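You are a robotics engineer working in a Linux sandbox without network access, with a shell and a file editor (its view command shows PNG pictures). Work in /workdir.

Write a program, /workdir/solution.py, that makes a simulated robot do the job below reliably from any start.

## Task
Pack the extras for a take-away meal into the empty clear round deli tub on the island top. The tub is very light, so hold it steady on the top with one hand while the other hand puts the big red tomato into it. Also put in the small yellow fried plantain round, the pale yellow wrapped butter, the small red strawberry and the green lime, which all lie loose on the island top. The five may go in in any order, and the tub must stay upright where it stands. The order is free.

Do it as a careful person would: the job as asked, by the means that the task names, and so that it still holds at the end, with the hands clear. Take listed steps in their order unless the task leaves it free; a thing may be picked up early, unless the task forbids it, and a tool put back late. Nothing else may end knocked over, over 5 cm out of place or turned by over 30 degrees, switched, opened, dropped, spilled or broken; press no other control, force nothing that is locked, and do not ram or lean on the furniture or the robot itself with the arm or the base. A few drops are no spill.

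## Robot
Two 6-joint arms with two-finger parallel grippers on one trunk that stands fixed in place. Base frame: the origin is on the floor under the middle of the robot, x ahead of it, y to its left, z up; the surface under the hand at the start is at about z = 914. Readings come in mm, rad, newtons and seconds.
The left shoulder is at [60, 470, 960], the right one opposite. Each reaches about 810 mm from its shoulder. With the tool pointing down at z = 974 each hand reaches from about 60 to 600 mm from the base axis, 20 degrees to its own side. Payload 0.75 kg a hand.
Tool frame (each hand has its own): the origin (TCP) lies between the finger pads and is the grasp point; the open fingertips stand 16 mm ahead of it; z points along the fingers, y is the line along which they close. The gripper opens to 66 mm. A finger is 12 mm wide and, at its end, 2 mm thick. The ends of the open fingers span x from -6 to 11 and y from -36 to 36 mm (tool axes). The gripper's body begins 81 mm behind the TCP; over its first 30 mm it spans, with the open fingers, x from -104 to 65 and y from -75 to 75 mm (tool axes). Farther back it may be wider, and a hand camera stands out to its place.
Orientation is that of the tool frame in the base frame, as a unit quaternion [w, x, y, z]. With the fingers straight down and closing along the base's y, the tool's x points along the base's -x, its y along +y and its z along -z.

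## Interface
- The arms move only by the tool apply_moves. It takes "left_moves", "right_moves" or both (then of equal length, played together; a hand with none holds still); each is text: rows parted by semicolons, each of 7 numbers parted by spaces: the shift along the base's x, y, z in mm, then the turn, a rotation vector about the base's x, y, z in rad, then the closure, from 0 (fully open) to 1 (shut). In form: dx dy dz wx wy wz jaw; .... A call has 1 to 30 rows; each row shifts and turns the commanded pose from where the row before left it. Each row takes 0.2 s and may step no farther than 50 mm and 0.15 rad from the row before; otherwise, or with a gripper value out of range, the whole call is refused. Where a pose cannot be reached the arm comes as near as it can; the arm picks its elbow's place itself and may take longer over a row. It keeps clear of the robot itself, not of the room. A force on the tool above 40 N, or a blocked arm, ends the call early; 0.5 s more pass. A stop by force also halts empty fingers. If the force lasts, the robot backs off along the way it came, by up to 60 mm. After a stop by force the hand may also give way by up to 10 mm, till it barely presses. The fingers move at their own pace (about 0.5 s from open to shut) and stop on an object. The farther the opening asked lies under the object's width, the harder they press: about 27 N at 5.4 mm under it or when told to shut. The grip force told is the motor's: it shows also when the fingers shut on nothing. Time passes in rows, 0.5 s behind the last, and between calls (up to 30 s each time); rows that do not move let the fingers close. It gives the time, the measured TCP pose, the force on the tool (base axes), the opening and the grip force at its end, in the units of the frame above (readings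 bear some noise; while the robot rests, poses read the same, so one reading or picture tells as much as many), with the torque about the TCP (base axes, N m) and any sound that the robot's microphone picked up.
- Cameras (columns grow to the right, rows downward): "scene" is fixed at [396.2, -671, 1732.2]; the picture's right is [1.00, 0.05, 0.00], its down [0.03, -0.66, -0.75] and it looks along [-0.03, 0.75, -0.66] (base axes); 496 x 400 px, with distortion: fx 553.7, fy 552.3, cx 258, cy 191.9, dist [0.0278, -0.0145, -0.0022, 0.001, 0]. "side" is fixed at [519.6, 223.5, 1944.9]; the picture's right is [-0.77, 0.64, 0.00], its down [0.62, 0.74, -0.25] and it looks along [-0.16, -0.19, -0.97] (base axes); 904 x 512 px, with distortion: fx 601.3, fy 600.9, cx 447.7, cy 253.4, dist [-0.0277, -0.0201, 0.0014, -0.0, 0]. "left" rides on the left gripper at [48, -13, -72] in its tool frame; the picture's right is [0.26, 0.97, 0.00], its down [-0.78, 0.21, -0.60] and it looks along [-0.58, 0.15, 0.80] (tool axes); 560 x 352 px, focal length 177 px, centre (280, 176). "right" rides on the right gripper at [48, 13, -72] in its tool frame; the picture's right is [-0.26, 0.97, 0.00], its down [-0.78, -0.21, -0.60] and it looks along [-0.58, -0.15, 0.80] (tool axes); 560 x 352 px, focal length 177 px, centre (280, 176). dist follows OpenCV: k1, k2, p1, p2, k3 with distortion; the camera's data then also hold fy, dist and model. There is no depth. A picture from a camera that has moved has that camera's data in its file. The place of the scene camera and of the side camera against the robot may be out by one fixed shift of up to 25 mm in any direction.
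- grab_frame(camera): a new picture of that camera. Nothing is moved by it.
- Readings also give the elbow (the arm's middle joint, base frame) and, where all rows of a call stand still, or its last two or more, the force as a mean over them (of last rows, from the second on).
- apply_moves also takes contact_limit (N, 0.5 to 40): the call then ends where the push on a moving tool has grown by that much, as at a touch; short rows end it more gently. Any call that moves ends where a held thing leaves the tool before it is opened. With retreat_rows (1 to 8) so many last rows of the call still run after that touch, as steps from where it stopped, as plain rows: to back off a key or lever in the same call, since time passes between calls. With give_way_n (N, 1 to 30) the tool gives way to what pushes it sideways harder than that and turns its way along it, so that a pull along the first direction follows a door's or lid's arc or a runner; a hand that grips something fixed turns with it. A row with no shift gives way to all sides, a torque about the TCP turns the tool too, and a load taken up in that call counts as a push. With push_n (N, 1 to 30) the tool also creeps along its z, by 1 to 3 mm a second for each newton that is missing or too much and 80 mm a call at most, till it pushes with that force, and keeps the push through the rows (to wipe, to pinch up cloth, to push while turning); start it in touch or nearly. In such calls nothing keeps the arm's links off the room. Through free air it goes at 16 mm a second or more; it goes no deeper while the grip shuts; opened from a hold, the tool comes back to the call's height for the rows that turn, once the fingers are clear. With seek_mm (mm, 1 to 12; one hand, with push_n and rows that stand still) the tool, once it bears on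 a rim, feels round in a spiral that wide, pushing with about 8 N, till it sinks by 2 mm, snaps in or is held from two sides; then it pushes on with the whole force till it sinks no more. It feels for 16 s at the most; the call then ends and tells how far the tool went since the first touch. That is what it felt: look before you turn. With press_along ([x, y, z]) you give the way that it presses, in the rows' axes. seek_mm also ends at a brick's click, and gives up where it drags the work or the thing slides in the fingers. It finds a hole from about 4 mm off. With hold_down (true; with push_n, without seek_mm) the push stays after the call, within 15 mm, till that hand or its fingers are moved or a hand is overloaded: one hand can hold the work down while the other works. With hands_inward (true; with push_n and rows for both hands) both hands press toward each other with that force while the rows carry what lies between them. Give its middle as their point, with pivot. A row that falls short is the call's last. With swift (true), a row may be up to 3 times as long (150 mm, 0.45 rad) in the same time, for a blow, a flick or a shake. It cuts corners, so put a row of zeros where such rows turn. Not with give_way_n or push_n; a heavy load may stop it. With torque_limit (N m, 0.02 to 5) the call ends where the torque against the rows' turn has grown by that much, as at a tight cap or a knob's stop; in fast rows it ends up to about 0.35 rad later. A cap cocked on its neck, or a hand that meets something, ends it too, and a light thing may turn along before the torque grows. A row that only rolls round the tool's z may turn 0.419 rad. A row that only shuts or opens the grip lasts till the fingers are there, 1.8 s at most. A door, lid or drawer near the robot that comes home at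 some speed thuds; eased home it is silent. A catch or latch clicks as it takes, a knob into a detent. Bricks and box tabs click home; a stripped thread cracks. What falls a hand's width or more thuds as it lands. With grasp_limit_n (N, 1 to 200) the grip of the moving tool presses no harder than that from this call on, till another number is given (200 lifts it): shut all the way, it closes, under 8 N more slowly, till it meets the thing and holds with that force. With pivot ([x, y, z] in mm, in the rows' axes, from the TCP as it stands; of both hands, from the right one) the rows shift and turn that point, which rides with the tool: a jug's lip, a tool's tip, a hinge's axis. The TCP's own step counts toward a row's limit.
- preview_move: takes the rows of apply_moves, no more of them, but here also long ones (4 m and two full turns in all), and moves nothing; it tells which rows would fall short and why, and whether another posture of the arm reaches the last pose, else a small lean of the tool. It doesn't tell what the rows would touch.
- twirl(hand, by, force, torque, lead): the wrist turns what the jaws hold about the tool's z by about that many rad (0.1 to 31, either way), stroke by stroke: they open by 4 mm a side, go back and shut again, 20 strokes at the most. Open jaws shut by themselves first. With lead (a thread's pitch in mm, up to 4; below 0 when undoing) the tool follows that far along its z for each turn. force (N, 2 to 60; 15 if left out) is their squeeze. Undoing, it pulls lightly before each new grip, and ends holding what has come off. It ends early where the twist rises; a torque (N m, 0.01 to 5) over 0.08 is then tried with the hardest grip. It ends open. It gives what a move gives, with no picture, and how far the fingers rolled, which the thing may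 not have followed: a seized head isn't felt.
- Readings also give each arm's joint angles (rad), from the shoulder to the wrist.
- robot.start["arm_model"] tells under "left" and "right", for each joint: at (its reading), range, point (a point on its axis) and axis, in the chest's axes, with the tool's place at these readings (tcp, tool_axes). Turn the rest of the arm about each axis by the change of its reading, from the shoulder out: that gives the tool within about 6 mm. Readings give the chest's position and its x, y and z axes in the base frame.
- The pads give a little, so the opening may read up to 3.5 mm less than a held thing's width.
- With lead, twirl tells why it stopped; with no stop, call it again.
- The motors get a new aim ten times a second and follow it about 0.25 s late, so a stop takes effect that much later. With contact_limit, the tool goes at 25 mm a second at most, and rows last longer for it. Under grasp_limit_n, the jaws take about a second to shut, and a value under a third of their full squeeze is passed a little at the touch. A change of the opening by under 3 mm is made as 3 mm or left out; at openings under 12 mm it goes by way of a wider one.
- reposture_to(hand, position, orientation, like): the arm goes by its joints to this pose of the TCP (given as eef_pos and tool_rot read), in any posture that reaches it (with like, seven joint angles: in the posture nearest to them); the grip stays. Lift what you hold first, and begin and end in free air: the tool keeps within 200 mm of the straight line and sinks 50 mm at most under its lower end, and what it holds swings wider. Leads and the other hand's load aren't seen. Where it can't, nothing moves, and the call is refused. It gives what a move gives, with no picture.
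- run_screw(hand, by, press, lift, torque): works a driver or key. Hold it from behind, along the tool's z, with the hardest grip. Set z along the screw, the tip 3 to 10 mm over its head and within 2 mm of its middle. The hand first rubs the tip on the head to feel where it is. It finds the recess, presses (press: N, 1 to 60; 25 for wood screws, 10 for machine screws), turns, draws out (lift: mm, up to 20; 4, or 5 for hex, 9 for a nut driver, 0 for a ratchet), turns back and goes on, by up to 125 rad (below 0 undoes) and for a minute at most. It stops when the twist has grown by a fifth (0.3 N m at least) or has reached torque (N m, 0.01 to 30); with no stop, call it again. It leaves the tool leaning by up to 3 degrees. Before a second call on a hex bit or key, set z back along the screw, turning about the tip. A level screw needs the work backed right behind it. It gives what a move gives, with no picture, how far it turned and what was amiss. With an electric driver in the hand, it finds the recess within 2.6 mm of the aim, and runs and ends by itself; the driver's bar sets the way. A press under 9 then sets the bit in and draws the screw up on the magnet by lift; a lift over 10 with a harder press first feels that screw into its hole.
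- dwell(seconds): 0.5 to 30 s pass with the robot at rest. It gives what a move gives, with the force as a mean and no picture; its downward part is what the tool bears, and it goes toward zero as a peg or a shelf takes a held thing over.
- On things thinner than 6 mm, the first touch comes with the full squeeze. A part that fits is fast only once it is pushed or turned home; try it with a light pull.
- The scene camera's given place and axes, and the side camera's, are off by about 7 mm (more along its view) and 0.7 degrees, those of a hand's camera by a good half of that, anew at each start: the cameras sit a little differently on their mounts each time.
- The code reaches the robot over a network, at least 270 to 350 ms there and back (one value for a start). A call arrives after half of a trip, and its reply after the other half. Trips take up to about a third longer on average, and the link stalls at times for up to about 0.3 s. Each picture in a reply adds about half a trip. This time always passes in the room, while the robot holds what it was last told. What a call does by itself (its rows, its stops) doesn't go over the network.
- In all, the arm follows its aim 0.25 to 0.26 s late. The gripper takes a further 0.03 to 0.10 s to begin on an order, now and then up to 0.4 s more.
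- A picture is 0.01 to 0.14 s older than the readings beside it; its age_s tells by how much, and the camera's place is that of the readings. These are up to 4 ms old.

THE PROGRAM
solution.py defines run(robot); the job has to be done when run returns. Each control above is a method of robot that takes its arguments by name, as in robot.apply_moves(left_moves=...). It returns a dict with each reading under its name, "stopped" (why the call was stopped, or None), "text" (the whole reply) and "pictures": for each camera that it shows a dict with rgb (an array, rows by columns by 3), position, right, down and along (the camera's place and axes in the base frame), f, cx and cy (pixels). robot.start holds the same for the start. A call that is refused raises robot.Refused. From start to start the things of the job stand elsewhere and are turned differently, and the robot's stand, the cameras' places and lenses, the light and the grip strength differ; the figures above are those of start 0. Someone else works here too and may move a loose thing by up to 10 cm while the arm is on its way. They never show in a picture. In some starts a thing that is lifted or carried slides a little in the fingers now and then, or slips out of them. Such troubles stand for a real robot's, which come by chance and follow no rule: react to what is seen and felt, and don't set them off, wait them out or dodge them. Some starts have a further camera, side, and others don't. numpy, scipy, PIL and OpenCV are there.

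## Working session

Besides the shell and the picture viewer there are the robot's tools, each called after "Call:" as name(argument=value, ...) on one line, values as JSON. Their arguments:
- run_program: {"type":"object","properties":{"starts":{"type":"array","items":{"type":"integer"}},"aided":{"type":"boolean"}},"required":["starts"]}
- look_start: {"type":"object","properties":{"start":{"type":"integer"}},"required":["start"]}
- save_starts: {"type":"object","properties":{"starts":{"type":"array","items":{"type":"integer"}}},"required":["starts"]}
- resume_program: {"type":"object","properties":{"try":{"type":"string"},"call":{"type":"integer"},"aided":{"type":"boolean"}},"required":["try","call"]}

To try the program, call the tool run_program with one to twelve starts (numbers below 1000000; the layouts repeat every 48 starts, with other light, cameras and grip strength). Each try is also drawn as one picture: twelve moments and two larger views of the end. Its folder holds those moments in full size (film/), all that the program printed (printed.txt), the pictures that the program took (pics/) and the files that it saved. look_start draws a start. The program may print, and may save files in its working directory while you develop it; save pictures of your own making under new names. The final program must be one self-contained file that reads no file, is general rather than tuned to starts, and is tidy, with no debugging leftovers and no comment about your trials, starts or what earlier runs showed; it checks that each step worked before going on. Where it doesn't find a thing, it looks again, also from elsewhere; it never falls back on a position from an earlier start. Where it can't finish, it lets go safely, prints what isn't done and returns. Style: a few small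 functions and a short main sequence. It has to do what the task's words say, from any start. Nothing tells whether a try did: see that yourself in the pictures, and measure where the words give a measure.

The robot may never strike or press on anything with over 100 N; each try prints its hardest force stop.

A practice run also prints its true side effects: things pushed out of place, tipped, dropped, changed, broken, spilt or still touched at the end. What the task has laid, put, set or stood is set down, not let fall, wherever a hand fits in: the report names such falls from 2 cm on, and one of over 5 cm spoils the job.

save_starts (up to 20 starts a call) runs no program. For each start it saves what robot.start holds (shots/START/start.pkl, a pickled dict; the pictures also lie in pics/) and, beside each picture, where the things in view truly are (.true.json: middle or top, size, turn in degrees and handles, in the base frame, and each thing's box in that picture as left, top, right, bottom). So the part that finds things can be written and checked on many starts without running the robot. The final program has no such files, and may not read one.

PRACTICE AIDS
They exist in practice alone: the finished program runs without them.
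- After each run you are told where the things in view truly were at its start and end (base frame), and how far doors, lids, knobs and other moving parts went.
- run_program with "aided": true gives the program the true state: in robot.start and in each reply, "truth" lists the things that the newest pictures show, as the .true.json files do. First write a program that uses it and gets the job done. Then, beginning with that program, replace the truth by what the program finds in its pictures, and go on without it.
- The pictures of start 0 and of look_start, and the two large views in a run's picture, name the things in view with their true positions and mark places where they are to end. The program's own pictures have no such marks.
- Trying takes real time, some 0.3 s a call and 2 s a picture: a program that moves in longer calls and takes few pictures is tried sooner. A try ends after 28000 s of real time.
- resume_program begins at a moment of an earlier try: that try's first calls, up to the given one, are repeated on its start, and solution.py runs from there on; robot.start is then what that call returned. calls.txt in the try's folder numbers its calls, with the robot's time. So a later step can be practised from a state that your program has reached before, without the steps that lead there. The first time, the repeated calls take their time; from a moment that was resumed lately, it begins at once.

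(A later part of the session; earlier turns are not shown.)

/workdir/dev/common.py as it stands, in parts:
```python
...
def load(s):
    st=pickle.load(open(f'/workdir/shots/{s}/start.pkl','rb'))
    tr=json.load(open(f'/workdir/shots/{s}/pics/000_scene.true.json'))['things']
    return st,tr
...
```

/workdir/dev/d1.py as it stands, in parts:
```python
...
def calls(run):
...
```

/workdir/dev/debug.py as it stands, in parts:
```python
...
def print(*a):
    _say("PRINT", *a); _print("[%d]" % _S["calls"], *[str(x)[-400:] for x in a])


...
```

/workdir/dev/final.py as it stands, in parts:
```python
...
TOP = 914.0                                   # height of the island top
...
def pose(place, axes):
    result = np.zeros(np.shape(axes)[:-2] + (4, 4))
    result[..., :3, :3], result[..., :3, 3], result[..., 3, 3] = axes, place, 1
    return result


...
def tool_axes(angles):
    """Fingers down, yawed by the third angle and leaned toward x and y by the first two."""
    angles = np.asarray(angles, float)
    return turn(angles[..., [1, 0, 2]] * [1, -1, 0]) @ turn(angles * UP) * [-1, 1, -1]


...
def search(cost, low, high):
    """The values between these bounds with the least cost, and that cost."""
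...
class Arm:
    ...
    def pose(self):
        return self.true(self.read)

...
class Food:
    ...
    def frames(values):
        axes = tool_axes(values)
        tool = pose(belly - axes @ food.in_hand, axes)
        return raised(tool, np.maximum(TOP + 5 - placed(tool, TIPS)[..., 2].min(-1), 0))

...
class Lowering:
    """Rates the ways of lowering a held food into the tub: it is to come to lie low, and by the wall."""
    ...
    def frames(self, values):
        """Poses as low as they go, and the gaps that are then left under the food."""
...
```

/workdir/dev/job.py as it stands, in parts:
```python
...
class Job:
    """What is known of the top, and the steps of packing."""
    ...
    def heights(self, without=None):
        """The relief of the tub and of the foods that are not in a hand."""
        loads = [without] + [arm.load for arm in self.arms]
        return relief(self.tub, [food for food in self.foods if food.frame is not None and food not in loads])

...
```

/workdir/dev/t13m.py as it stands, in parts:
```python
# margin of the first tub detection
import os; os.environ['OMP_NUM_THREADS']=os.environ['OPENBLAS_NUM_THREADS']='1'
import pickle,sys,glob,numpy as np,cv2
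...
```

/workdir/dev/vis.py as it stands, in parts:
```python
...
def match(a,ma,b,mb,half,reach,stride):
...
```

```bash
cd /workdir/dev; cat > e19.py <<'E'
import pickle,sys,glob,re,numpy as np
np.set_printoptions(precision=0,suppress=True,linewidth=200)
R=[]
for run in sorted(sum([glob.glob('/workdir/runs/'+a+'*') for a in sys.argv[1:]],[])):
    try: start,C=pickle.load(open(run+'/calls.pkl','rb'))
    except Exception: continue
    if not C[-1][3]: continue
    L=open(run+'/log.txt').read().split('\n')
    num=lambda l:int(re.match(r'\[ *(\d+)',l).group(1))
    def P(n,f):
        T=C[min(n,len(C)-1)][3]; return np.array(T[f]['centre'])-[*T['deli tub']['centre'][:2],914],T[f]['tilt']
    def pol(p,b0=0): return 'r%2.0f b%4.0f z%3.0f'%(np.hypot(*p[:2]),(np.degrees(np.arctan2(p[1],p[0]))-b0+180)%360-180,p[2])
    food=''
    for k,l in enumerate(L):
        if '== pack' in l: food=l.split()[-1]
        if '-- put_in' in l and food=='plantain':
            j=[j for j in range(k+1,len(L)) if '-- check' in L[j] or '==' in L[j]][0]
            low=[m for m in L[k:j] if 'lowered' in m]
            if not low: continue
            v=[np.array(x.split(),float) for x in re.findall(r'\[([-\d. ]+)\]',low[0])]
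            n=num(low[0])-1; B=P(n,'butter'); b0=np.degrees(np.arctan2(B[0][1],B[0][0])); e=P(num(L[j])+4,food); fin=P(9999,food)
            R.append((e[0][2],'%s rel %s t%3d > %s t%3d > z%2.0f | B r%2.0f z%2.0f t%3d | L %s | T %s | lean %2.0f'%(run.split('/')[-1].replace('start',''),pol(v[4],b0),P(n,food)[1],pol(e[0],b0),e[1],fin[0][2],np.hypot(*B[0][:2]),B[0][2],B[1],pol(P(n,'lime')[0],b0),pol(P(n,'tomato')[0],b0),np.hypot(*v[1][:2]))))
for r in sorted(R): print(r[1])
print(C[-1][3]['plantain'])
E
python3 e19.py 03[3-8] 040
```

```text
034_260 rel r33 b 134 z114 t 95 > r198 b 172 z 18 t 94 > z18 | B r19 z72 t 87 | L r28 b-141 z 67 | T r15 b-159 z 28 | lean 57
038_310 rel r30 b -89 z 78 t 31 > r27 b -94 z 57 t 52 > z55 | B r 9 z32 t102 | L r29 b 166 z 57 | T r147 b  66 z 24 | lean 31
040_310 rel r29 b-123 z 84 t 37 > r30 b-135 z 61 t 17 > z61 | B r24 z58 t111 | L r30 b 133 z 71 | T r15 b 146 z 28 | lean 38
037_192 rel r29 b-145 z 95 t 25 > r30 b-129 z 63 t 19 > z63 | B r19 z80 t 65 | L r28 b 125 z 70 | T r15 b-178 z 28 | lean 26
037_260 rel r29 b 146 z 98 t 23 > r28 b 140 z 63 t 27 > z63 | B r24 z78 t112 | L r27 b-115 z 67 | T r12 b 158 z 28 | lean 45
040_414799 rel r30 b 141 z 94 t 19 > r30 b 142 z 65 t 12 > z65 | B r24 z73 t 96 | L r26 b-126 z 71 | T r13 b-171 z 28 | lean 21
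034_180 rel r33 b -94 z101 t 36 > r30 b-103 z 66 t 21 > z66 | B r27 z72 t 78 | L r26 b 158 z 75 | T r15 b-120 z 31 | lean 36
040_216196 rel r31 b-138 z 95 t 31 > r28 b-142 z 66 t 32 > z66 | B r24 z68 t 83 | L r33 b 144 z 90 | T r18 b-115 z 29 | lean 18
037_200 rel r31 b-142 z 88 t 55 > r29 b-133 z 70 t101 > z70 | B r23 z67 t134 | L r25 b 129 z 64 | T r13 b-142 z 28 | lean 30
038_336 rel r30 b 123 z 89 t 36 > r31 b 107 z 70 t 91 > z70 | B r21 z81 t 59 | L r24 b-156 z 65 | T r14 b 100 z 28 | lean 36
038_356 rel r30 b-142 z 92 t 85 > r29 b-139 z 71 t 73 > z71 | B r24 z53 t132 | L r31 b 124 z 70 | T r15 b-176 z 28 | lean 64
034_196 rel r34 b-107 z 95 t 60 > r30 b-102 z 72 t109 > z70 | B r24 z64 t 83 | L r30 b 169 z 74 | T r14 b-142 z 28 | lean 61
038_315 rel r32 b-138 z 97 t 56 > r32 b-132 z 73 t 74 > z73 | B r21 z79 t 64 | L r25 b 142 z 72 | T r16 b 175 z 28 | lean 39
034_170 rel r33 b -95 z 96 t 59 > r30 b -99 z 74 t 77 > z68 | B r25 z67 t 80 | L r27 b 164 z 77 | T r15 b-129 z 32 | lean 60
034_200 rel r32 b 123 z 91 t 70 > r31 b 125 z 75 t 72 > z64 | B r23 z65 t 78 | L r27 b-148 z 73 | T r14 b-141 z 28 | lean 49
037_148 rel r31 b-111 z 92 t 47 > r29 b -99 z 76 t  4 > z63 | B r23 z68 t 91 | L r31 b 178 z 73 | T r13 b-153 z 28 | lean 32
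040_193689 rel r30 b 100 z 91 t 25 > r29 b 116 z 78 t 42 > z71 | B r23 z59 t106 | L r28 b-155 z 72 | T r12 b 125 z 28 | lean 25
037_189 rel r31 b 119 z 99 t 72 > r28 b 117 z 80 t 71 > z74 | B r21 z78 t 50 | L r25 b-162 z 69 | T r10 b  99 z 28 | lean 52
038_333 rel r30 b 123 z 87 t 37 > r29 b 119 z 80 t 18 > z65 | B r18 z76 t 65 | L r26 b-156 z 73 | T r10 b 162 z 28 | lean 27
037_141 rel r31 b-121 z 93 t 57 > r34 b-118 z 82 t 48 > z81 | B r19 z74 t 52 | L r28 b 163 z 76 | T r13 b 144 z 28 | lean 37
038_285 rel r33 b-127 z 90 t 43 > r33 b-143 z 82 t 36 > z70 | B r19 z78 t 96 | L r27 b 159 z 65 | T r11 b-116 z 28 | lean 35
038_292 rel r32 b 139 z 98 t 50 > r34 b 138 z 82 t 43 > z81 | B r25 z66 t 84 | L r30 b-146 z 68 | T r14 b-167 z 28 | lean 49
037_152 rel r29 b-131 z 96 t 44 > r31 b-147 z 83 t 54 > z79 | B r25 z61 t149 | L r24 b 162 z 69 | T r15 b-123 z 28 | lean 45
034_214 rel r33 b 100 z 84 t 39 > r32 b  98 z 84 t 39 > z82 | B r24 z56 t136 | L r27 b-155 z 70 | T r13 b 142 z 28 | lean 46
038_296 rel r31 b 127 z 99 t 54 > r33 b 123 z 85 t 35 > z78 | B r18 z66 t 76 | L r30 b-163 z 70 | T r14 b-166 z 28 | lean 54
038_324 rel r31 b 121 z100 t 49 > r34 b 104 z 86 t 50 > z86 | B r22 z65 t118 | L r30 b-162 z 78 | T r13 b-167 z 28 | lean 49
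037_146 rel r32 b 132 z 92 t 77 > r32 b 128 z 87 t 68 > z82 | B r23 z64 t 83 | L r25 b-145 z 73 | T r12 b-143 z 28 | lean 49
037_180 rel r30 b 139 z 98 t 40 > r34 b 124 z 87 t 53 > z87 | B r20 z70 t106 | L r32 b-141 z 85 | T r13 b-180 z 29 | lean 39
038_290 rel r31 b-135 z 91 t 58 > r33 b-132 z 87 t 57 > z86 | B r22 z61 t107 | L r30 b 144 z 67 | T r17 b-175 z 28 | lean 49
038_277 rel r30 b -94 z 97 t 58 > r33 b-102 z 88 t 59 > z87 | B r24 z72 t 91 | L r28 b-177 z 76 | T r13 b -96 z 29 | lean 59
037_212 rel r31 b 122 z 98 t109 > r35 b 120 z 89 t115 > z89 | B r25 z72 t 85 | L r27 b-179 z 72 | T r13 b-146 z 28 | lean 60
037_214 rel r31 b-119 z 94 t 42 > r35 b-111 z 89 t 63 > z87 | B r21 z64 t113 | L r32 b 149 z 83 | T r16 b-162 z 28 | lean 33
034_192 rel r33 b-147 z101 t 57 > r35 b-118 z 90 t 61 > z88 | B r11 z69 t 72 | L r33 b 135 z 90 | T r17 b 145 z 28 | lean 58
034_219 rel r35 b 118 z100 t 45 > r41 b 114 z 90 t 28 > z89 | B r25 z73 t 93 | L r26 b 176 z 71 | T r12 b-136 z 28 | lean 36
034_212 rel r33 b 127 z 96 t 56 > r38 b 112 z 92 t 60 > z90 | B r23 z72 t 92 | L r26 b-147 z 72 | T r12 b-151 z 28 | lean 53
034_189 rel r32 b 115 z 93 t 50 > r39 b 119 z 93 t 48 > z90 | B r19 z71 t 65 | L r27 b-177 z 70 | T r14 b-138 z 28 | lean 31
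038_308 rel r33 b 121 z 98 t 69 > r36 b 131 z 93 t 53 > z91 | B r18 z71 t 77 | L r28 b-178 z 71 | T r14 b-151 z 28 | lean 61
037_164 rel r31 b 103 z 93 t 55 > r43 b  86 z 95 t 63 > z95 | B r25 z63 t 85 | L r26 b 179 z 71 | T r13 b-148 z 28 | lean 50
{'name': 'fried plantain round', 'centre': [518.0, 137.0, 979.0], 'size': [38.0, 38.0, 28.0], 'yaw': -155.0, 'tilt': 12, 'foot_top_z': [961.0, 997.0]}
```

```bash
cd /workdir/dev; mkdir -p old9; cp core.py find.py plan.py job.py old9/; cat g9.py; cat rs.py rs1.py; nproc
```

```text
# replay: refit from the logged looks, then plan the next release with the logged hand and grip
exec(open('lg.py').read()); exec(open('job.py').read())
import re
class R: pass
name=sys.argv[1]; pulls=eval(sys.argv[2]); rows=[]
bear=lambda p:np.degrees(np.arctan2(p[1],p[0]))
for d in sorted(sum([glob.glob('/workdir/runs/'+a+'*') for a in sys.argv[3:]],[])):
    log,_=pickle.load(open(d+'/log.pkl','rb')); start,C=pickle.load(open(d+'/calls.pkl','rb')); L=open(d+'/log.txt').read().split('\n')
    num=lambda l:int(re.match(r'\[ *(\d+)',l).group(1))
    es=[e for e in log if e['hands'] and any(h[2]==name for h in e['hands'])]
    if not es: continue
    e=es[-1]
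    r=R(); r.start=start; job=Job(r); job.tub=e['tub']
    for f in job.foods: f.frame,f.packed=e['foods'][f.name]
    if not all(f.packed for f in job.foods[:3]): continue
    food=[f for f in job.foods if f.name==name][0]; B=job.foods[2]; old=B.frame.copy(); rel_frame=None
    for n in [num(l) for l in L if 'check_packed' in l and l.split()[-1] in('butter','lime') and num(l)<e['call']]:
        k=[i for i,x in enumerate(log) if x['call']>n and x['tag']!='scene'][0]; tub=log[k+2]['tub']
        B.frame,B.packed=log[k]['foods']['butter'][0].copy(),True
        if rel_frame is None: B.frame[:2,3]+=tub-log[k]['tub']
        else: B.frame=rel_frame.copy(); B.frame[:2,3]+=tub
        B.find([mk(log[k]),mk(log[k+1])],tub); rel_frame=B.frame.copy(); rel_frame[:2,3]-=tub
    new=old if rel_frame is None else pose(rel_frame[:3,3]+[*job.tub,0],rel_frame[:3,:3])
    T=e['truth']; tt=np.array(T['deli tub']['centre'][:2]); tb={k:bear(np.array(T[k]['centre'][:2])-tt) for k in('butter','lime','tomato')}
    s=np.sign((tb['tomato']-tb['butter'])%360-180); rel=lambda b:s*(b-tb['butter'])%360
    E=C[-1][3]; mx=max(E[k]['centre'][2]-914 for k in('butter','lime','plantain'))
    out='%s max %2d tom %3.0f'%(d.split('/')[-1].replace('start',''),mx,rel(tb['tomato']))+(' lime %3.0f'%rel(tb['lime']) if name=='plantain' else '')
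    for arm,h in zip(job.arms,e['hands']):
        if not h[2]: continue
        arm.load,arm.grip=food,h[3]
        for p,B.frame in [(0,old)]+[(p,new) for p in pulls]:
            low=job.lowering(arm,food); tom=job.foods[1].frame[:2,3]
            def cost(v):
                t,g=low.frames(v); return low.cost(v)+p*np.linalg.norm((t@low.grip)[:,:2,3]-tom,axis=1)
            v,c=search(cost,low.LOW,low.HIGH); t,g=low.frames(v[None]); z=(t[0]@low.grip)[2,3]-TOP
            out+=' | %s d%3.0f %3.0f/%3.0f'%(arm.side[0],rel(bear(v[3:5])),z-g[0],z)
    rows.append((mx,out))
for r in sorted(rows): print(r[1])


# resume harness: restore the job's state from an earlier try's logs
import glob as _glob, re as _re
def _restore(robot):
    now = robot.start
    for d in _glob.glob("/workdir/runs/%s*" % _FROM):
        start, calls = _pickle.load(open(d + "/calls.pkl", "rb"))
        hit = [n for n, c in enumerate(calls) if c[0] == "apply_moves" and np.allclose(c[2]["left_eef_pos"], now["left_eef_pos"], atol=.6)
               and np.allclose(c[2]["right_eef_pos"], now["right_eef_pos"], atol=.6) and abs(c[2]["time_s"] - now["time_s"]) < 3]
        if hit: break
    else: raise Exception("no state")
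    n = hit[-1] + 1
    log, (grey, weight, bare, sp) = _pickle.load(open(d + "/log.pkl", "rb"))
    robot.start = start; job = Job(robot)
    top = TopMap(); top.grey, top.weight, top.bare = np.float32(grey), np.float32(weight), bare; top.known = np.float32(top.weight > 0)
    top.veins = (blurred(top.grey, top.known, 1.2) - blurred(top.grey, top.known, 6)) * top.known
    e = [e for e in log if e["call"] > n + _AHEAD][0]
    job.top, job.scene_pose, job.tub = top, sp, e["tub"]
    for f in job.foods: f.frame, f.packed = e["foods"][f.name]; f.tries = int(f.packed)
    for arm, h in zip(job.arms, e["hands"]):
        arm.mount = h[4]; arm.note(now)
        reply = calls[e["call"] - 1][2] if arm.side + "_eef_pos" in calls[e["call"] - 1][2] else None
        arm.note([c[2] for c in calls[:e["call"]] if arm.side + "_eef_pos" in c[2]][-1])
        arm.error = pose(h[0][:3, 3] - arm.read[:3, 3], arm.read[:3, :3].T @ h[0][:3, :3]); arm.note(now)
    _T.update(calls[n - 1][3])
    print("restored", d, n); _state(job)
    return job
def _ends(tag):
    tub = np.array([*_T["deli tub"]["centre"][:2], TOP])
    print(tag, tub[:2], *["| %s r%.0f b%.0f z%.0f t%d" % (k[0], np.hypot(*p[:2]), np.degrees(np.arctan2(p[1], p[0])), p[2], _T[k]["tilt"]) for k in ("butter", "lime", "plantain") for p in [np.array(_T[k]["centre"]) - tub]])
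_FROM, _AHEAD = "034", 3
def _plain_run(robot):
    job = _restore(robot); food = job.foods[4]
    arm = min(job.arms, key=lambda a: np.linalg.norm(a.pose[:2, 3] - job.tub))
    _ends("before")
    for _ in range(2):
        if food.frame[2, 3] > RIM + 2: attempt(job.tuck_in, arm, food); _ends("after")
    job.free_hands()
2
```

```bash
cd /workdir/dev; cat lg.py; cat > g10.py <<'E'
# the plantain: what grasp slant keeps it level at release
import os; os.environ['OMP_NUM_THREADS']=os.environ['OPENBLAS_NUM_THREADS']='1'
exec(open('lg.py').read()); exec(open('job.py').read())
import re,time
class R: pass
W=float(sys.argv[1]); slants=eval(sys.argv[2])
for d in sorted(sum([glob.glob('/workdir/runs/'+a+'*') for a in sys.argv[3:]],[])):
    log,_=pickle.load(open(d+'/log.pkl','rb')); start,C=pickle.load(open(d+'/calls.pkl','rb'))
    es=[e for e in log if e['hands'] and any(h[2]=='plantain' for h in e['hands'])]
    if not es: continue
    e=es[-1]
    r=R(); r.start=start; job=Job(r); job.tub=e['tub']
    for f in job.foods: f.frame,f.packed=e['foods'][f.name]
    if not all(f.packed for f in job.foods[:4]): continue
    food=job.foods[4]; out='%-10s'%d.split('/')[-1].replace('start','')
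    for arm,h in zip(job.arms,e['hands']):
        if not h[2]: continue
        arm.error=np.eye(4); out+=' %s %3.0f'%(arm.side[0],np.linalg.norm(job.tub-arm.shoulder[:2]))
        for s in [None]+slants:
            grip=h[3] if s is None else pose(food.in_hand,tool_axes([s,0,0]).T)
            low=Lowering(arm,food,grip,job.tub,job.heights(food)); w=0 if s is None else W
            def cost(v): return low.cost(v)+w*np.arccos(np.clip((tool_axes(v[:,:3])@grip[:3,2])[:,2],-1,1))
            v,c=search(cost,low.LOW,low.HIGH); t,g=low.frames(v[None]); l=t[0]@grip; z=l[2,3]-TOP
            out+=' | c%3.0f t%2.0f %2.0f/%3.0f b%4.0f'%(c,np.degrees(np.arccos(l[2,2])),z-g[0],z,np.degrees(np.arctan2(v[4],v[3])))
    print(out,flush=True)
E
(python3 g10.py 25 "[-0.5,0,0.35,0.7]" 037 > /tmp/a.txt &  python3 g10.py 25 "[-0.5,0,0.35,0.7]" 038 > /tmp/b.txt; wait); cat /tmp/a.txt /tmp/b.txt
```

```text
exec(open('/workdir/dev/core.py').read()+open('/workdir/dev/find.py').read()+open('/workdir/dev/plan.py').read())
import pickle,time,glob,sys
np.set_printoptions(precision=1,suppress=True,linewidth=200)
def loadlog(run):
    d=sorted(glob.glob(f'/workdir/runs/{run}*'))[0]
    log,(grey,weight,bare,sp)=pickle.load(open(d+'/log.pkl','rb'))
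    top=TopMap(); top.grey,top.weight,top.bare=np.float32(grey),np.float32(weight),bare; top.known=np.float32(top.weight>0)
    top.veins=(blurred(top.grey,top.known,1.2)-blurred(top.grey,top.known,6))*top.known
    for e in log:
        if e['tag']=='first': e['pose']=sp
    return log,top
def mk(e):
    K,P=e['lens'],e['pose']
    return View(dict(rgb=cv2.imdecode(e['rgb'],1),f=K[0,0],fy=K[1,1],cx=K[0,2]+.5,cy=K[1,2]+.5,position=P[:3,3],right=P[:3,0],down=P[:3,1],along=P[:3,2]))
def montage(ims,nc,name='/tmp/m.png'):
    H=max(i.shape[0] for i in ims); W=max(i.shape[1] for i in ims)
    ims=[np.pad(i,((0,H-i.shape[0]),(0,W-i.shape[1]),(0,0))) for i in ims]
    while len(ims)%nc: ims.append(ims[0]*0)
    cv2.imwrite(name,np.vstack([np.hstack(ims[i:i+nc]) for i in range(0,len(ims),nc)])[:,:,::-1])
037_141    l 564 | c 95 t58 94/ 96 b-114 | c116 t37 97/ 99 b  80 | c115 t41 96/ 98 b  83 | c114 t47 95/ 97 b-113 | c116 t36 97/ 99 b  82
037_146    r 662 | c 88 t75 86/ 89 b  93 | c100 t20 89/ 93 b  94 | c107 t46 84/ 91 b  95 | c101 t29 86/ 95 b  94 | c118 t26 99/101 b -98
037_148    l 589 | c 88 t54 89/ 92 b 176 | c100 t 7 96/ 98 b-178 | c100 t18 95/ 97 b-176 | c 98 t 3 97/ 99 b-179 | c 98 t19 91/ 96 b 179
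037_152    l 627 | c 94 t47 93/ 95 b  73 | c109 t30 96/ 98 b  75 | c107 t31 95/ 97 b  73 | c108 t31 95/ 97 b  72 | c111 t33 95/ 97 b  79
037_164    l 691 | c 87 t43 85/ 97 b  42 | c102 t23 89/ 92 b  53 | c110 t47 89/ 92 b  62 | c102 t28 89/ 91 b  57 | c 96 t 9 92/ 94 b  53
037_180    l 639 | c 90 t39 90/ 94 b  74 | c104 t23 94/ 96 b  52 | c106 t33 93/ 95 b  80 | c100 t18 95/ 97 b  74 | c101 t16 95/ 97 b  66
037_189    l 581 | c 84 t71 78/ 97 b 127 | c 92 t 9 88/ 91 b 122 | c100 t15 95/ 97 b 126 | c 91 t 4 92/ 94 b 123 | c 91 t14 87/ 89 b 124
037_192    l 559 | c 79 t18 80/ 93 b -75 | c 80 t 2 77/ 95 b -71 | c 88 t20 79/ 92 b -75 | c 81 t 6 76/ 96 b -72 | c 83 t 2 78/ 96 b -70
037_200    l 620 | c 77 t42 76/ 87 b  62 | c 82 t 1 79/ 97 b  72 | c 90 t26 77/ 88 b  78 | c 86 t15 81/ 83 b  74 | c 81 t 0 78/ 90 b  73
037_212    l 690 | c107 t108 98/100 b  22 | c138 t41 103/105 b-174 | c132 t55 99/101 b  27 | c133 t39 101/103 b  29 | c133 t40 101/103 b  23
037_214    l 494 | c 92 t32 93/ 95 b 125 | c102 t20 95/ 97 b -58 | c102 t21 95/ 97 b 126 | c103 t22 96/ 98 b 124 | c103 t22 96/ 98 b -64
037_260    l 689 | c 72 t22 67/ 95 b  70 | c 81 t18 67/ 94 b  83 | c 95 t42 73/ 93 b  94 | c 83 t23 68/ 93 b  89 | c 75 t 5 68/ 93 b  73
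038_277    l 596 | c100 t57 96/ 98 b 141 | c121 t57 96/ 98 b 145 | c123 t40 99/101 b 126 | c122 t48 98/100 b 145 | c120 t57 96/ 98 b 143
038_285    l 577 | c 85 t35 86/ 88 b  90 | c 94 t 4 94/ 96 b  84 | c 98 t18 92/ 94 b  86 | c 95 t 3 95/ 97 b  82 | c 93 t19 86/ 88 b  90
038_290    l 557 | c 84 t49 80/ 94 b 170 | c 90 t 3 89/ 91 b 164 | c 91 t 7 91/ 93 b 162 | c 87 t 1 90/ 92 b 163 | c 89 t12 86/ 88 b 160
038_292    r 661 | c 88 t50 84/ 97 b  81 | c102 t22 89/ 96 b  81 | c108 t47 84/ 95 b  81 | c108 t32 92/ 96 b  87 | c107 t21 95/ 97 b  86
038_296    r 675 | c 93 t55 89/ 97 b  80 | c110 t25 96/ 98 b  81 | c116 t52 90/ 97 b  79 | c125 t71 91/ 97 b  80 | c121 t16 101/103 b  81
038_308    r 710 | c100 t78 95/ 97 b -43 | c127 t62 96/ 98 b -50 | c126 t55 97/ 99 b -47 | c125 t46 98/100 b -37 | c130 t64 96/ 99 b -51
038_315    l 561 | c 79 t55 75/ 97 b-100 | c 95 t13 88/ 96 b-102 | c 93 t17 87/ 89 b-105 | c 94 t 3 95/ 97 b-105 | c 95 t 6 93/ 97 b-101
038_324    l 622 | c 89 t47 88/ 96 b  45 | c104 t19 95/ 97 b  38 | c106 t33 93/ 95 b  49 | c100 t13 95/ 97 b  49 | c101 t 4 97/ 99 b  43
038_333    l 570 | c 87 t50 86/ 92 b 116 | c 93 t20 87/ 89 b 114 | c110 t36 96/ 98 b 110 | c 96 t 6 95/ 97 b 115 | c 93 t22 85/ 87 b 112
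038_336    l 552 | c 88 t34 88/ 91 b-108 | c102 t32 89/ 91 b-108 | c 99 t26 89/ 91 b-108 | c101 t33 88/ 91 b-107 | c102 t35 89/ 92 b-108
038_356    r 708 | c 94 t30 94/ 96 b-116 | c103 t34 82/ 95 b  64 | c111 t63 76/ 97 b  58 | c107 t28 95/ 97 b-119 | c 98 t25 82/ 94 b  69
```

```bash
cd /workdir/dev; cat pk2.py | cut -c1-220; python3 -c "import mujoco" ; python3 -c "import pybullet"; python3 -c "import numba"; which gcc g++ cc clang
```

```text
exec(open('pk.py').read().split("if __name__")[0])
# small DEM with friction
INERT=dict(T=300,B=380,L=200,P=150,S=70)
def dem(names,C,R,mu,steps=450,mem=None):
    n=len(names); V=np.zeros((n,6)); m=np.array([MASS[k]/40 for k in names]); I=m*np.array([INERT[k] for k in names]); g=0.012; K=0.12
    mem={} if mem is None else mem
    for it in range(steps):
        P=[SH[k]@r.T for k,r in zip(names,R)]
        S=[np.float32(p)@D.T for p in P]; hi=[s.max(0)+D@c for s,c in zip(S,C)]; lo=[s.min(0)+D@c for s,c in zip(S,C)]
        F=np.zeros((n,6)); F[:,2]=-g*m; con=[]
        for i in range(n):
            W=P[i]+C[i]; r=np.hypot(W[:,0],W[:,1])+1e-9
            d=np.where(W[:,2]<78,r-rad(W[:,2]),r-52-(W[:,2]-78)*1.0)
            if d.max()>0:
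                sec=np.int32((np.arctan2(W[:,1],W[:,0])+np.pi)/(np.pi/4))
                for s in set(sec[d>0]):
                    k=np.where(sec==s,d,-1).argmax(); nn=np.r_[-W[k,:2]/r[k],.15 if W[k,2]<78 else 1.]; ln=np.linalg.norm(nn)
                    con.append(((i,'w',s),i,-1,W[k],nn/ln,d[k]/ln))
            d=5-W[:,2]
            if d.max()>0:
                w=np.maximum(d,0); con.append(((i,'f'),i,-1,w@W/w.sum(),np.array([0,0,1.]),d.max()))
            for j in range(i):
                o=hi[j]-lo[i]; k=o.argmin()
                if o[k]>0:
                    wi=np.exp(-(S[i][:,k]-S[i][:,k].min())/.7); wj=np.exp((S[j][:,k]-S[j][:,k].max())/.7)
                    pi=wi@P[i]/wi.sum()+C[i]; pj=wj@P[j]/wj.sum()+C[j]
                    p=pj if names[i]=='P' else pi if names[j]=='P' else (pi+pj)/2
                    con.append(((i,j),i,j,p,np.float64(D[k]),o[k]))
        new={}
        for key,i,j,p,nn,d in con:
            v=V[i,:3]+cr(V[i,3:],p-C[i]); me=m[i]
            if j>=0: v=v-V[j,:3]-cr(V[j,3:],p-C[j]); me=min(me,m[j])
            me=max(min(me,1),.4); vn=v@nn; fn=max(K*me*d-0.25*me*vn,0); vt=v-vn*nn
            s=mem.get(key,0)+vt; s=s-(s@nn)*nn; ft=-0.3*K*me*s-0.06*me*vt; l=np.linalg.norm(ft)
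            if l>mu*fn: ft*=mu*fn/l; s=-ft/(0.3*K*me)
            new[key]=s; f=fn*nn+ft
            F[i,:3]+=f; F[i,3:]+=cr(p-C[i],f)
            if j>=0: F[j,:3]-=f; F[j,3:]-=cr(p-C[j],f)
        mem=new
        V=0.995*V+np.c_[F[:,:3]/m[:,None],F[:,3:]/I[:,None]]; V[:,3:]*=0.99
        for i in range(n): C[i]=C[i]+V[i,:3]; R[i]=Rt.from_rotvec(V[i,3:]).as_matrix()@R[i]
        if it>80 and np.abs(V*[1,1,1,20,20,20]).max()<0.006: break
    return mem
def cr(a,b): return np.array([a[1]*b[2]-a[2]*b[1],a[2]*b[0]-a[0]*b[2],a[0]*b[1]-a[1]*b[0]])
UPD=D[:,2]>0.02
def rest(k,r,xy,names,C,R):
    P=SH[k]@r.T; W=P[:,:2]+xy; rr=np.hypot(*W.T)
    z=(np.interp(rr,[41,52,60],[5,78,86])-P[:,2]).max(); lo=(P@D.T).min(0)+D[:,:2]@xy
    for kk,c,q in zip(names,C,R):
        hi=HI[kk]
        if (hi[~UPD&(D[:,2]>-.02)]-lo[~UPD&(D[:,2]>-.02)]).min()>0: z=max(z,((hi-lo)[UPD]/D[UPD,2]).min())
    return z
LOW=dict(S=32,P=36,L=42,T=64,B=55)
def trial(order,rng,mu,ttilt=0,noise=2.0):
    global HI
    names,C,R=[],[],[]; mem={}
    for k in order:
        HI={kk:(SH[kk]@q.T@D.T).max(0)+D@c for kk,c,q in zip(names,C,R)}
        best=None
        for a in rng.uniform(0,1)+np.arange(24)*np.pi/12:
            u=np.array([np.cos(a),np.sin(a)]); r=Rt.from_rotvec([0,0,a+np.pi/2]).as_matrix()
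            if k=='T': r=r@Rt.from_rotvec([np.radians(ttilt),0,0]).as_matrix()
            ext=((SH[k]@r.T)[:,:2]@u).max()
            for rr in np.array([40,43,46,49,52])-ext:
                z=rest(k,r,u*rr,names,C,R); c=max(z,LOW[k]-12)-0.5*rr+rng.normal()*1.0
                if best is None or c<best[0]: best=(c,u*rr,r)
        xy=best[1]+rng.normal(size=2)*noise; r=Rt.from_rotvec(rng.normal(size=3)*.15).as_matrix()@best[2]
        z=max(rest(k,r,xy,names,C,R)+4,LOW[k])
        names.append(k); C.append(np.r_[xy,z]); R.append(r); mem=dem(names,C,R,mu,mem=mem)
    return max(c[2] for c in C),show(names,C,R)
if __name__=='__main__':
    mu=float(sys.argv[1]); N=int(sys.argv[2])
    for spec in sys.argv[3:]:
        order,t=spec[:5],int(spec[5:] or 0); rng=np.random.default_rng(0); t0=time.time()
        out=sorted(trial(order,rng,mu,t) for _ in range(N))
        print(spec,'mu',mu,np.array([o[0] for o in out]),'%.0fs'%(time.time()-t0)); print('     ',out[1][1]); print('     ',out[N//2][1],flush=True)Traceback (most recent call last):
  File "<string>", line 1, in <module>
    import pybullet
ModuleNotFoundError: No module named 'pybullet'
Traceback (most recent call last):
  File "<string>", line 1, in <module>
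    import numba
ModuleNotFoundError: No module named 'numba'
which: no gcc in (/usr/local/sbin:/usr/local/bin:/usr/sbin:/usr/bin:/sbin:/bin)
which: no g++ in (/usr/local/sbin:/usr/local/bin:/usr/sbin:/usr/bin:/sbin:/bin)
which: no cc in (/usr/local/sbin:/usr/local/bin:/usr/sbin:/usr/bin:/sbin:/bin)
which: no clang in (/usr/local/sbin:/usr/local/bin:/usr/sbin:/usr/bin:/sbin:/bin)
```

```bash
cd /tmp; python3 -c "import mujoco; print(mujoco.__version__)"; cd /workdir/dev; sed -n 1,30p pk.py | cut -c1-240; grep -l mujoco *.py
```

```text
3.10.0
import numpy as np, sys, time
from scipy.spatial.transform import Rotation as Rt
np.set_printoptions(precision=0,suppress=True,linewidth=200)
def fib(n):
    z=np.linspace(-1,1,n+2)[1:-1]; a=2.39996*np.arange(n); r=np.sqrt(1-z*z); return np.c_[r*np.cos(a),r*np.sin(a),z]
U=fib(200)
def sq(h,p): return U/(np.abs(U)**p).sum(1)[:,None]**(1/p)*h
def tomato():
    r=np.hypot(U[:,0],U[:,1]); P=U/((r**2.5+np.abs(U[:,2])**2.5)**(1/2.5))[:,None]*[29.3,28.5,24.5]
    P[:,:2]*=(1+0.08*np.minimum(P[:,2]-6,0)/24)[:,None]; return P
def butter():
    return np.load("/workdir/dev/butter_pts.npy")+[0,0,6]
def butter0():
    P=sq(np.array([37,24.5,31]),2.15); P[:,:2]*=(1-0.10*np.maximum(P[:,2]+8,0)/31)[:,None]; return P
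a=np.arange(8)*np.pi/4; b=np.arange(12)*np.pi/6
SH=dict(T=tomato(),B=butter(),L=U*[21.5,24.5,20.5],P=np.array([[19*np.cos(t),19*np.sin(t),z] for t in a for z in (-14,14)]),
  S=np.array([[r*np.cos(t),r*np.sin(t),z] for t in b for r,z in((10,-13),(13,-6),(12,3),(7,10),(2,13))]))
MASS=dict(T=90,B=50,L=45,P=25,S=10)
D=np.float32(fib(1500))
def rad(z): return 41+(np.minimum(z,78)-5)*11/73
WALL=np.array([[np.cos(t),np.sin(t),0] for t in np.arange(24)*np.pi/12])
RING=np.r_[[np.r_[52*w[:2],78] for w in np.array([[np.cos(t),np.sin(t),0] for t in np.arange(72)*np.pi/36])]]
def relax(names,C,R,iters=500,g=0.02,free=None,lock=(),weights=None,noise=0.0,rng=None):
    C=[c.copy() for c in C]; R=[r.copy() for r in R]; n=len(names); V=np.zeros((n,6))
    for it in range(iters):
        P=[SH[k]@r.T for k,r in zip(names,R)]
        S=[np.float32(p)@D.T for p in P]; hi=[s.max(0)+D@c for s,c in zip(S,C)]; lo=[s.min(0)+D@c for s,c in zip(S,C)]
        F=np.zeros((n,6)); pen=0
        for i in range(n):
            F[i,2]-=g*(weights(names[i],C[i][2]) if weights else MASS[names[i]]/40)
```

```bash
cd /workdir/dev; cat sim4.py | cut -c1-250; python3 - <<'E'
import numpy as np,pickle,glob
p=np.load('/workdir/dev/butter_pts.npy'); print(p.shape,p.min(0),p.max(0))
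start,C=pickle.load(open(glob.glob('/workdir/runs/038_start324/calls.pkl')[0],'rb'))
for k,v in C[0][3].items(): print(v)
E
```

```text
exec(open('sim3.py').read().split("def simulate(n)")[0])
TUCK=0
def simulate(n):
    s=n%48; arms,foods,tub=setup(s); rng=np.random.default_rng(n); byk={KEY[f.name]:f for f in foods}
    names,C,R_,mem=[],[],[],{}; info=[]; rel={}
    for k in ORDER:
        perceive(byk,tub,names,C,R_,rng); mem,i,rel[k]=one(k,byk,arms,foods,tub,names,C,R_,mem,rng); info.append(i)
    z={k:(c+r@[0,0,6*(k=='B')])[2] for k,c,r in zip(names,C,R_)}; r={k:np.hypot(*c[:2]) for k,c in zip(names,C)}
    print(n,np.array([z[k] for k in ORDER]),np.array([r[k] for k in ORDER]),np.array([rel[k] for k in ORDER]),flush=True)
    return [[d[k] for k in ORDER] for d in (z,r,rel)]
for x in sys.argv[3:]: exec(open(x).read() if x.endswith('.py') else x)
o=np.array([simulate(s) for s in eval(sys.argv[2])]); m=o[:,0].max(1)
print(sys.argv[3:],'z',o[:,0].mean(0),'r',o[:,1].mean(0),'rel',o[:,2].mean(0),'max pct',np.percentile(m,[10,25,50,75,90,100]),'r>35',(o[:,1].max(1)>35).sum(),'out',(o[:,1].max(1)>47).sum())
(256, 3) [-35.64 -24.75 -31.  ] [36.63 22.77 30.  ]
{'name': 'empty deli tub', 'centre': [539.0, 98.0, 953.0], 'size': [112.0, 112.0, 78.0], 'yaw': 161.0, 'tilt': 0, 'foot_top_z': [914.0, 992.0]}
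{'name': 'tomato', 'centre': [423.0, 235.0, 938.0], 'size': [60.0, 58.0, 51.0], 'yaw': 85.0, 'tilt': 7, 'foot_top_z': [908.0, 968.0]}
{'name': 'fried plantain round', 'centre': [345.0, 21.0, 928.0], 'size': [38.0, 38.0, 28.0], 'yaw': -151.0, 'tilt': 0, 'foot_top_z': [914.0, 942.0]}
{'name': 'wrapped butter', 'centre': [424.0, -139.0, 945.0], 'size': [75.0, 50.0, 62.0], 'yaw': 10.0, 'tilt': 0, 'foot_top_z': [914.0, 976.0]}
{'name': 'hulled strawberry', 'centre': [651.0, -232.0, 927.0], 'size': [27.0, 27.0, 27.0], 'yaw': -106.0, 'tilt': 0, 'foot_top_z': [914.0, 941.0]}
{'name': 'lime', 'centre': [396.0, -349.0, 933.0], 'size': [45.0, 53.0, 45.0], 'yaw': 46.0, 'tilt': 40, 'foot_top_z': [895.0, 971.0]}
```

```bash
cd /workdir/dev; cat sim3.py | cut -c1-260; sed -n 1,25p sim.py | cut -c1-220
```

```text
# last two foods only, from cached S,T,B states, with perception noise and pressing
src=open('sim2.py').read().split("TOPPLED=0")[0]
exec(src.replace("open('pk2.py').read().split(\"if __name__=='__main__'\")[0]","open('pk2.py').read().split(\"if __name__=='__main__'\")[0].replace('F[:,2]=-g*m;','F[:,2]=-g*m; F[:,2]-=np.array([PRESS.get(k,0) for k in names])*g*min(it/60,1);')"))
PK['PRESS']={}
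import pickle
MU=0.8; ORDER='LP'; TUCK=1; VERB=1
def one(k,byk,arms,foods,tub,names,C,R_,mem,rng):
    f=byk[k]
    H=relief(tub,[g for g in foods if g is not f])
    job=Job.__new__(Job); job.arms,job.foods,job.tub=arms,foods,tub
    plans={a:plan_grasp(a,f,H) for a in arms}; costs={a:plans[a][1] for a in arms}
    reaches={a:costs[a]<min(costs.values())+8 for a in arms}
    arm=min(arms,key=lambda a:job.lowering(a,f).best()[2]+8*(not reaches[a])); other=arms[arm is arms[0]]
    grasp,cost=plans[arm]
    if not reaches[arm]:
        g2=plans[other][0]; other.load=f; other.grip=np.linalg.inv(g2)@f.frame; other.read=g2
        ho=plan_handover(other,arm,H,np.pad(np.ones((450,700),np.uint8),((100,150),(300,300))))
        f.frame=ho@other.grip; other.load=None
        grasp,cost=plan_grasp(arm,f,H)
    grip=np.linalg.inv(grasp)@f.frame; arm.load,arm.grip=f,grip; low=job.lowering(arm,f); arm.load=None
    tool,gap,c=low.best(None)
    c0,r0=body(f,tool@grip,tub); c0=c0+np.r_[rng.normal(size=2)*2.7,0]
    r0=turn(rng.normal(size=3)*0.12)@r0
    if k=='B' and rng.integers(2): r0=r0@turn(UP*np.pi)
    for _ in range(30):
        W=PK['SH'][k]@r0.T+c0; rr=np.hypot(*W.T[:2]); d=np.where(W[:,2]<74,rr-PK['rad'](W[:,2]),-9); j=d.argmax()
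        if d[j]<0.2: break
        c0[:2]-=W[j,:2]/rr[j]*0.5
    PK['HI']={kk:(PK['SH'][kk]@q.T@PK['D'].T).max(0)+PK['D']@c for kk,c,q in zip(names,C,R_)}
    c0[2]=max(c0[2],min(PK['rest'](k,r0,c0[:2],names,C,R_),c0[2]+25))
    names.append(k); C.append(c0.copy()); R_.append(r0); mem=PK['dem'](names,C,R_,MU,mem=mem)
    z1=C[-1][2]
    if TUCK and k in 'LP' and 76<z1 and np.hypot(*C[-1][:2])<47:
        PK['PRESS']={k:10}; mem=PK['dem'](names,C,R_,MU,250,mem=mem); PK['PRESS']={}; mem=PK['dem'](names,C,R_,MU,200,mem=mem)
    return mem,'%s lean%3.0f rel%3.0f gap%3.0f r%2.0f>%2.0f z%3.0f>%3.0f'%(k,np.degrees(np.arccos(-tool[2,2])),c0[2],gap,np.hypot(*c0[:2]),np.hypot(*C[-1][:2]),z1,C[-1][2]),c0[2]
def perceive(byk,tub,names,C,R_,rng):
    for kk,cc,rr in zip(names,C,R_):
        s=dict(B=3.5,T=3.5,S=4).get(kk,2); byk[kk].packed=True
        byk[kk].frame=unbody(byk[kk],cc+rng.normal(size=3)*s,turn(rng.normal(size=3)*0.25)@rr,tub)
def simulate(n):
    s=n%48; arms,foods,tub=setup(s); rng=np.random.default_rng(n); byk={KEY[f.name]:f for f in foods}
    cache='/tmp/sb_%d.pkl'%n
    if not os.path.exists(cache):
        names,C,R_,mem=pickle.load(open('/tmp/st_%d_0.pkl'%s,'rb')); perceive(byk,tub,names,C,R_,rng)
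        mem,_,_=one('B',byk,arms,foods,tub,names,C,R_,mem,rng); pickle.dump((names,C,R_,mem),open(cache,'wb'))
    names,C,R_,mem=pickle.load(open(cache,'rb')); rng=np.random.default_rng(n+1000); info=[]; rel={}
    for k in ORDER:
        perceive(byk,tub,names,C,R_,rng); mem,i,rel[k]=one(k,byk,arms,foods,tub,names,C,R_,mem,rng); info.append(i)
    z={k:(c+r@[0,0,6*(k=='B')])[2] for k,c,r in zip(names,C,R_)}; r={k:np.hypot(*c[:2]) for k,c in zip(names,C)}
    b={k:np.degrees(np.arctan2(c[1],c[0])) for k,c in zip(names,C)}
    if VERB: print('%2d'%n,' | '.join(info),'||',np.array([z[k] for k in 'BLP']),'rB%2.0f'%r['B'],np.array([(b[k]-b['B'])%360 for k in 'TLP']),flush=True)
    return [z[k] for k in 'BLP']+[r['L'],r['P'],rel['L'],rel['P']]
for x in sys.argv[3:]: exec(open(x).read() if x.endswith('.py') else x)
out=np.array([simulate(s) for s in eval(sys.argv[2])]); m=out[:,1:3].max(1)
print(sys.argv[3:],'MEAN B,L,P,rL,rP,relL,relP',out.mean(0),'max(L,P) %.1f'%m.mean(),'pct',np.percentile(m,[25,50,75,90,100]),'>78: %d >84: %d'%((m>78).sum(),(m>84).sum()),'r>35: %d out: %d'%((out[:,3:5].max(1)>35).sum(),(out[:,3:5].max(1)>47).sum()))
import os,sys,time
os.environ['OMP_NUM_THREADS']=os.environ['OPENBLAS_NUM_THREADS']='1'
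import numpy as np
PK={}; exec(open('pk2.py').read().split("if __name__=='__main__'")[0].replace("exec(open('pk.py').read().split(\"if __name__\")[0])",open('pk.py').read().split("if __name__")[0]),PK)
exec(open('p1.py').read().split("if __name__")[0])
cv2.setNumThreads(1)
np.set_printoptions(precision=0,suppress=True,linewidth=220)
KEY=dict(tomato='T',strawberry='S',butter='B',plantain='P',lime='L')
def body(food,frame,tub):
    F=frame@pose([0,0,-3 if food.name=='butter' else 0],turn(UP*np.pi/2) if food.name=='butter' else np.eye(3))
    return F[:3,3]-[*tub,TOP],F[:3,:3]
def unbody(food,c,r,tub):
    return pose(c+[*tub,TOP],r)@np.linalg.inv(pose([0,0,-3 if food.name=='butter' else 0],turn(UP*np.pi/2) if food.name=='butter' else np.eye(3)))
import pickle,hashlib
_pg=plan_grasp
def plan_grasp(arm,food,H,like=None):
    key='/tmp/gc/'+hashlib.md5(repr((arm.side,food.name,food.frame.round(1).tolist(),food.in_hand.tolist(),GV)).encode()).hexdigest()
    if os.path.exists(key):
        try: return pickle.load(open(key,'rb'))
        except Exception: pass
    r=_pg(arm,food,H); os.makedirs('/tmp/gc',exist_ok=True); pickle.dump(r,open(key,'wb')); return r
FALLS=[]; GV=0; PITCHED=''; PITCHES=(-.8,-.4,0,.4,.8)
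def plan_pitched(arm,food,heights,p):
    key='/tmp/gc/'+hashlib.md5(repr((arm.side,food.name,food.frame.round(1).tolist(),food.in_hand.tolist(),p,'p')).encode()).hexdigest()
    if os.path.exists(key):
```

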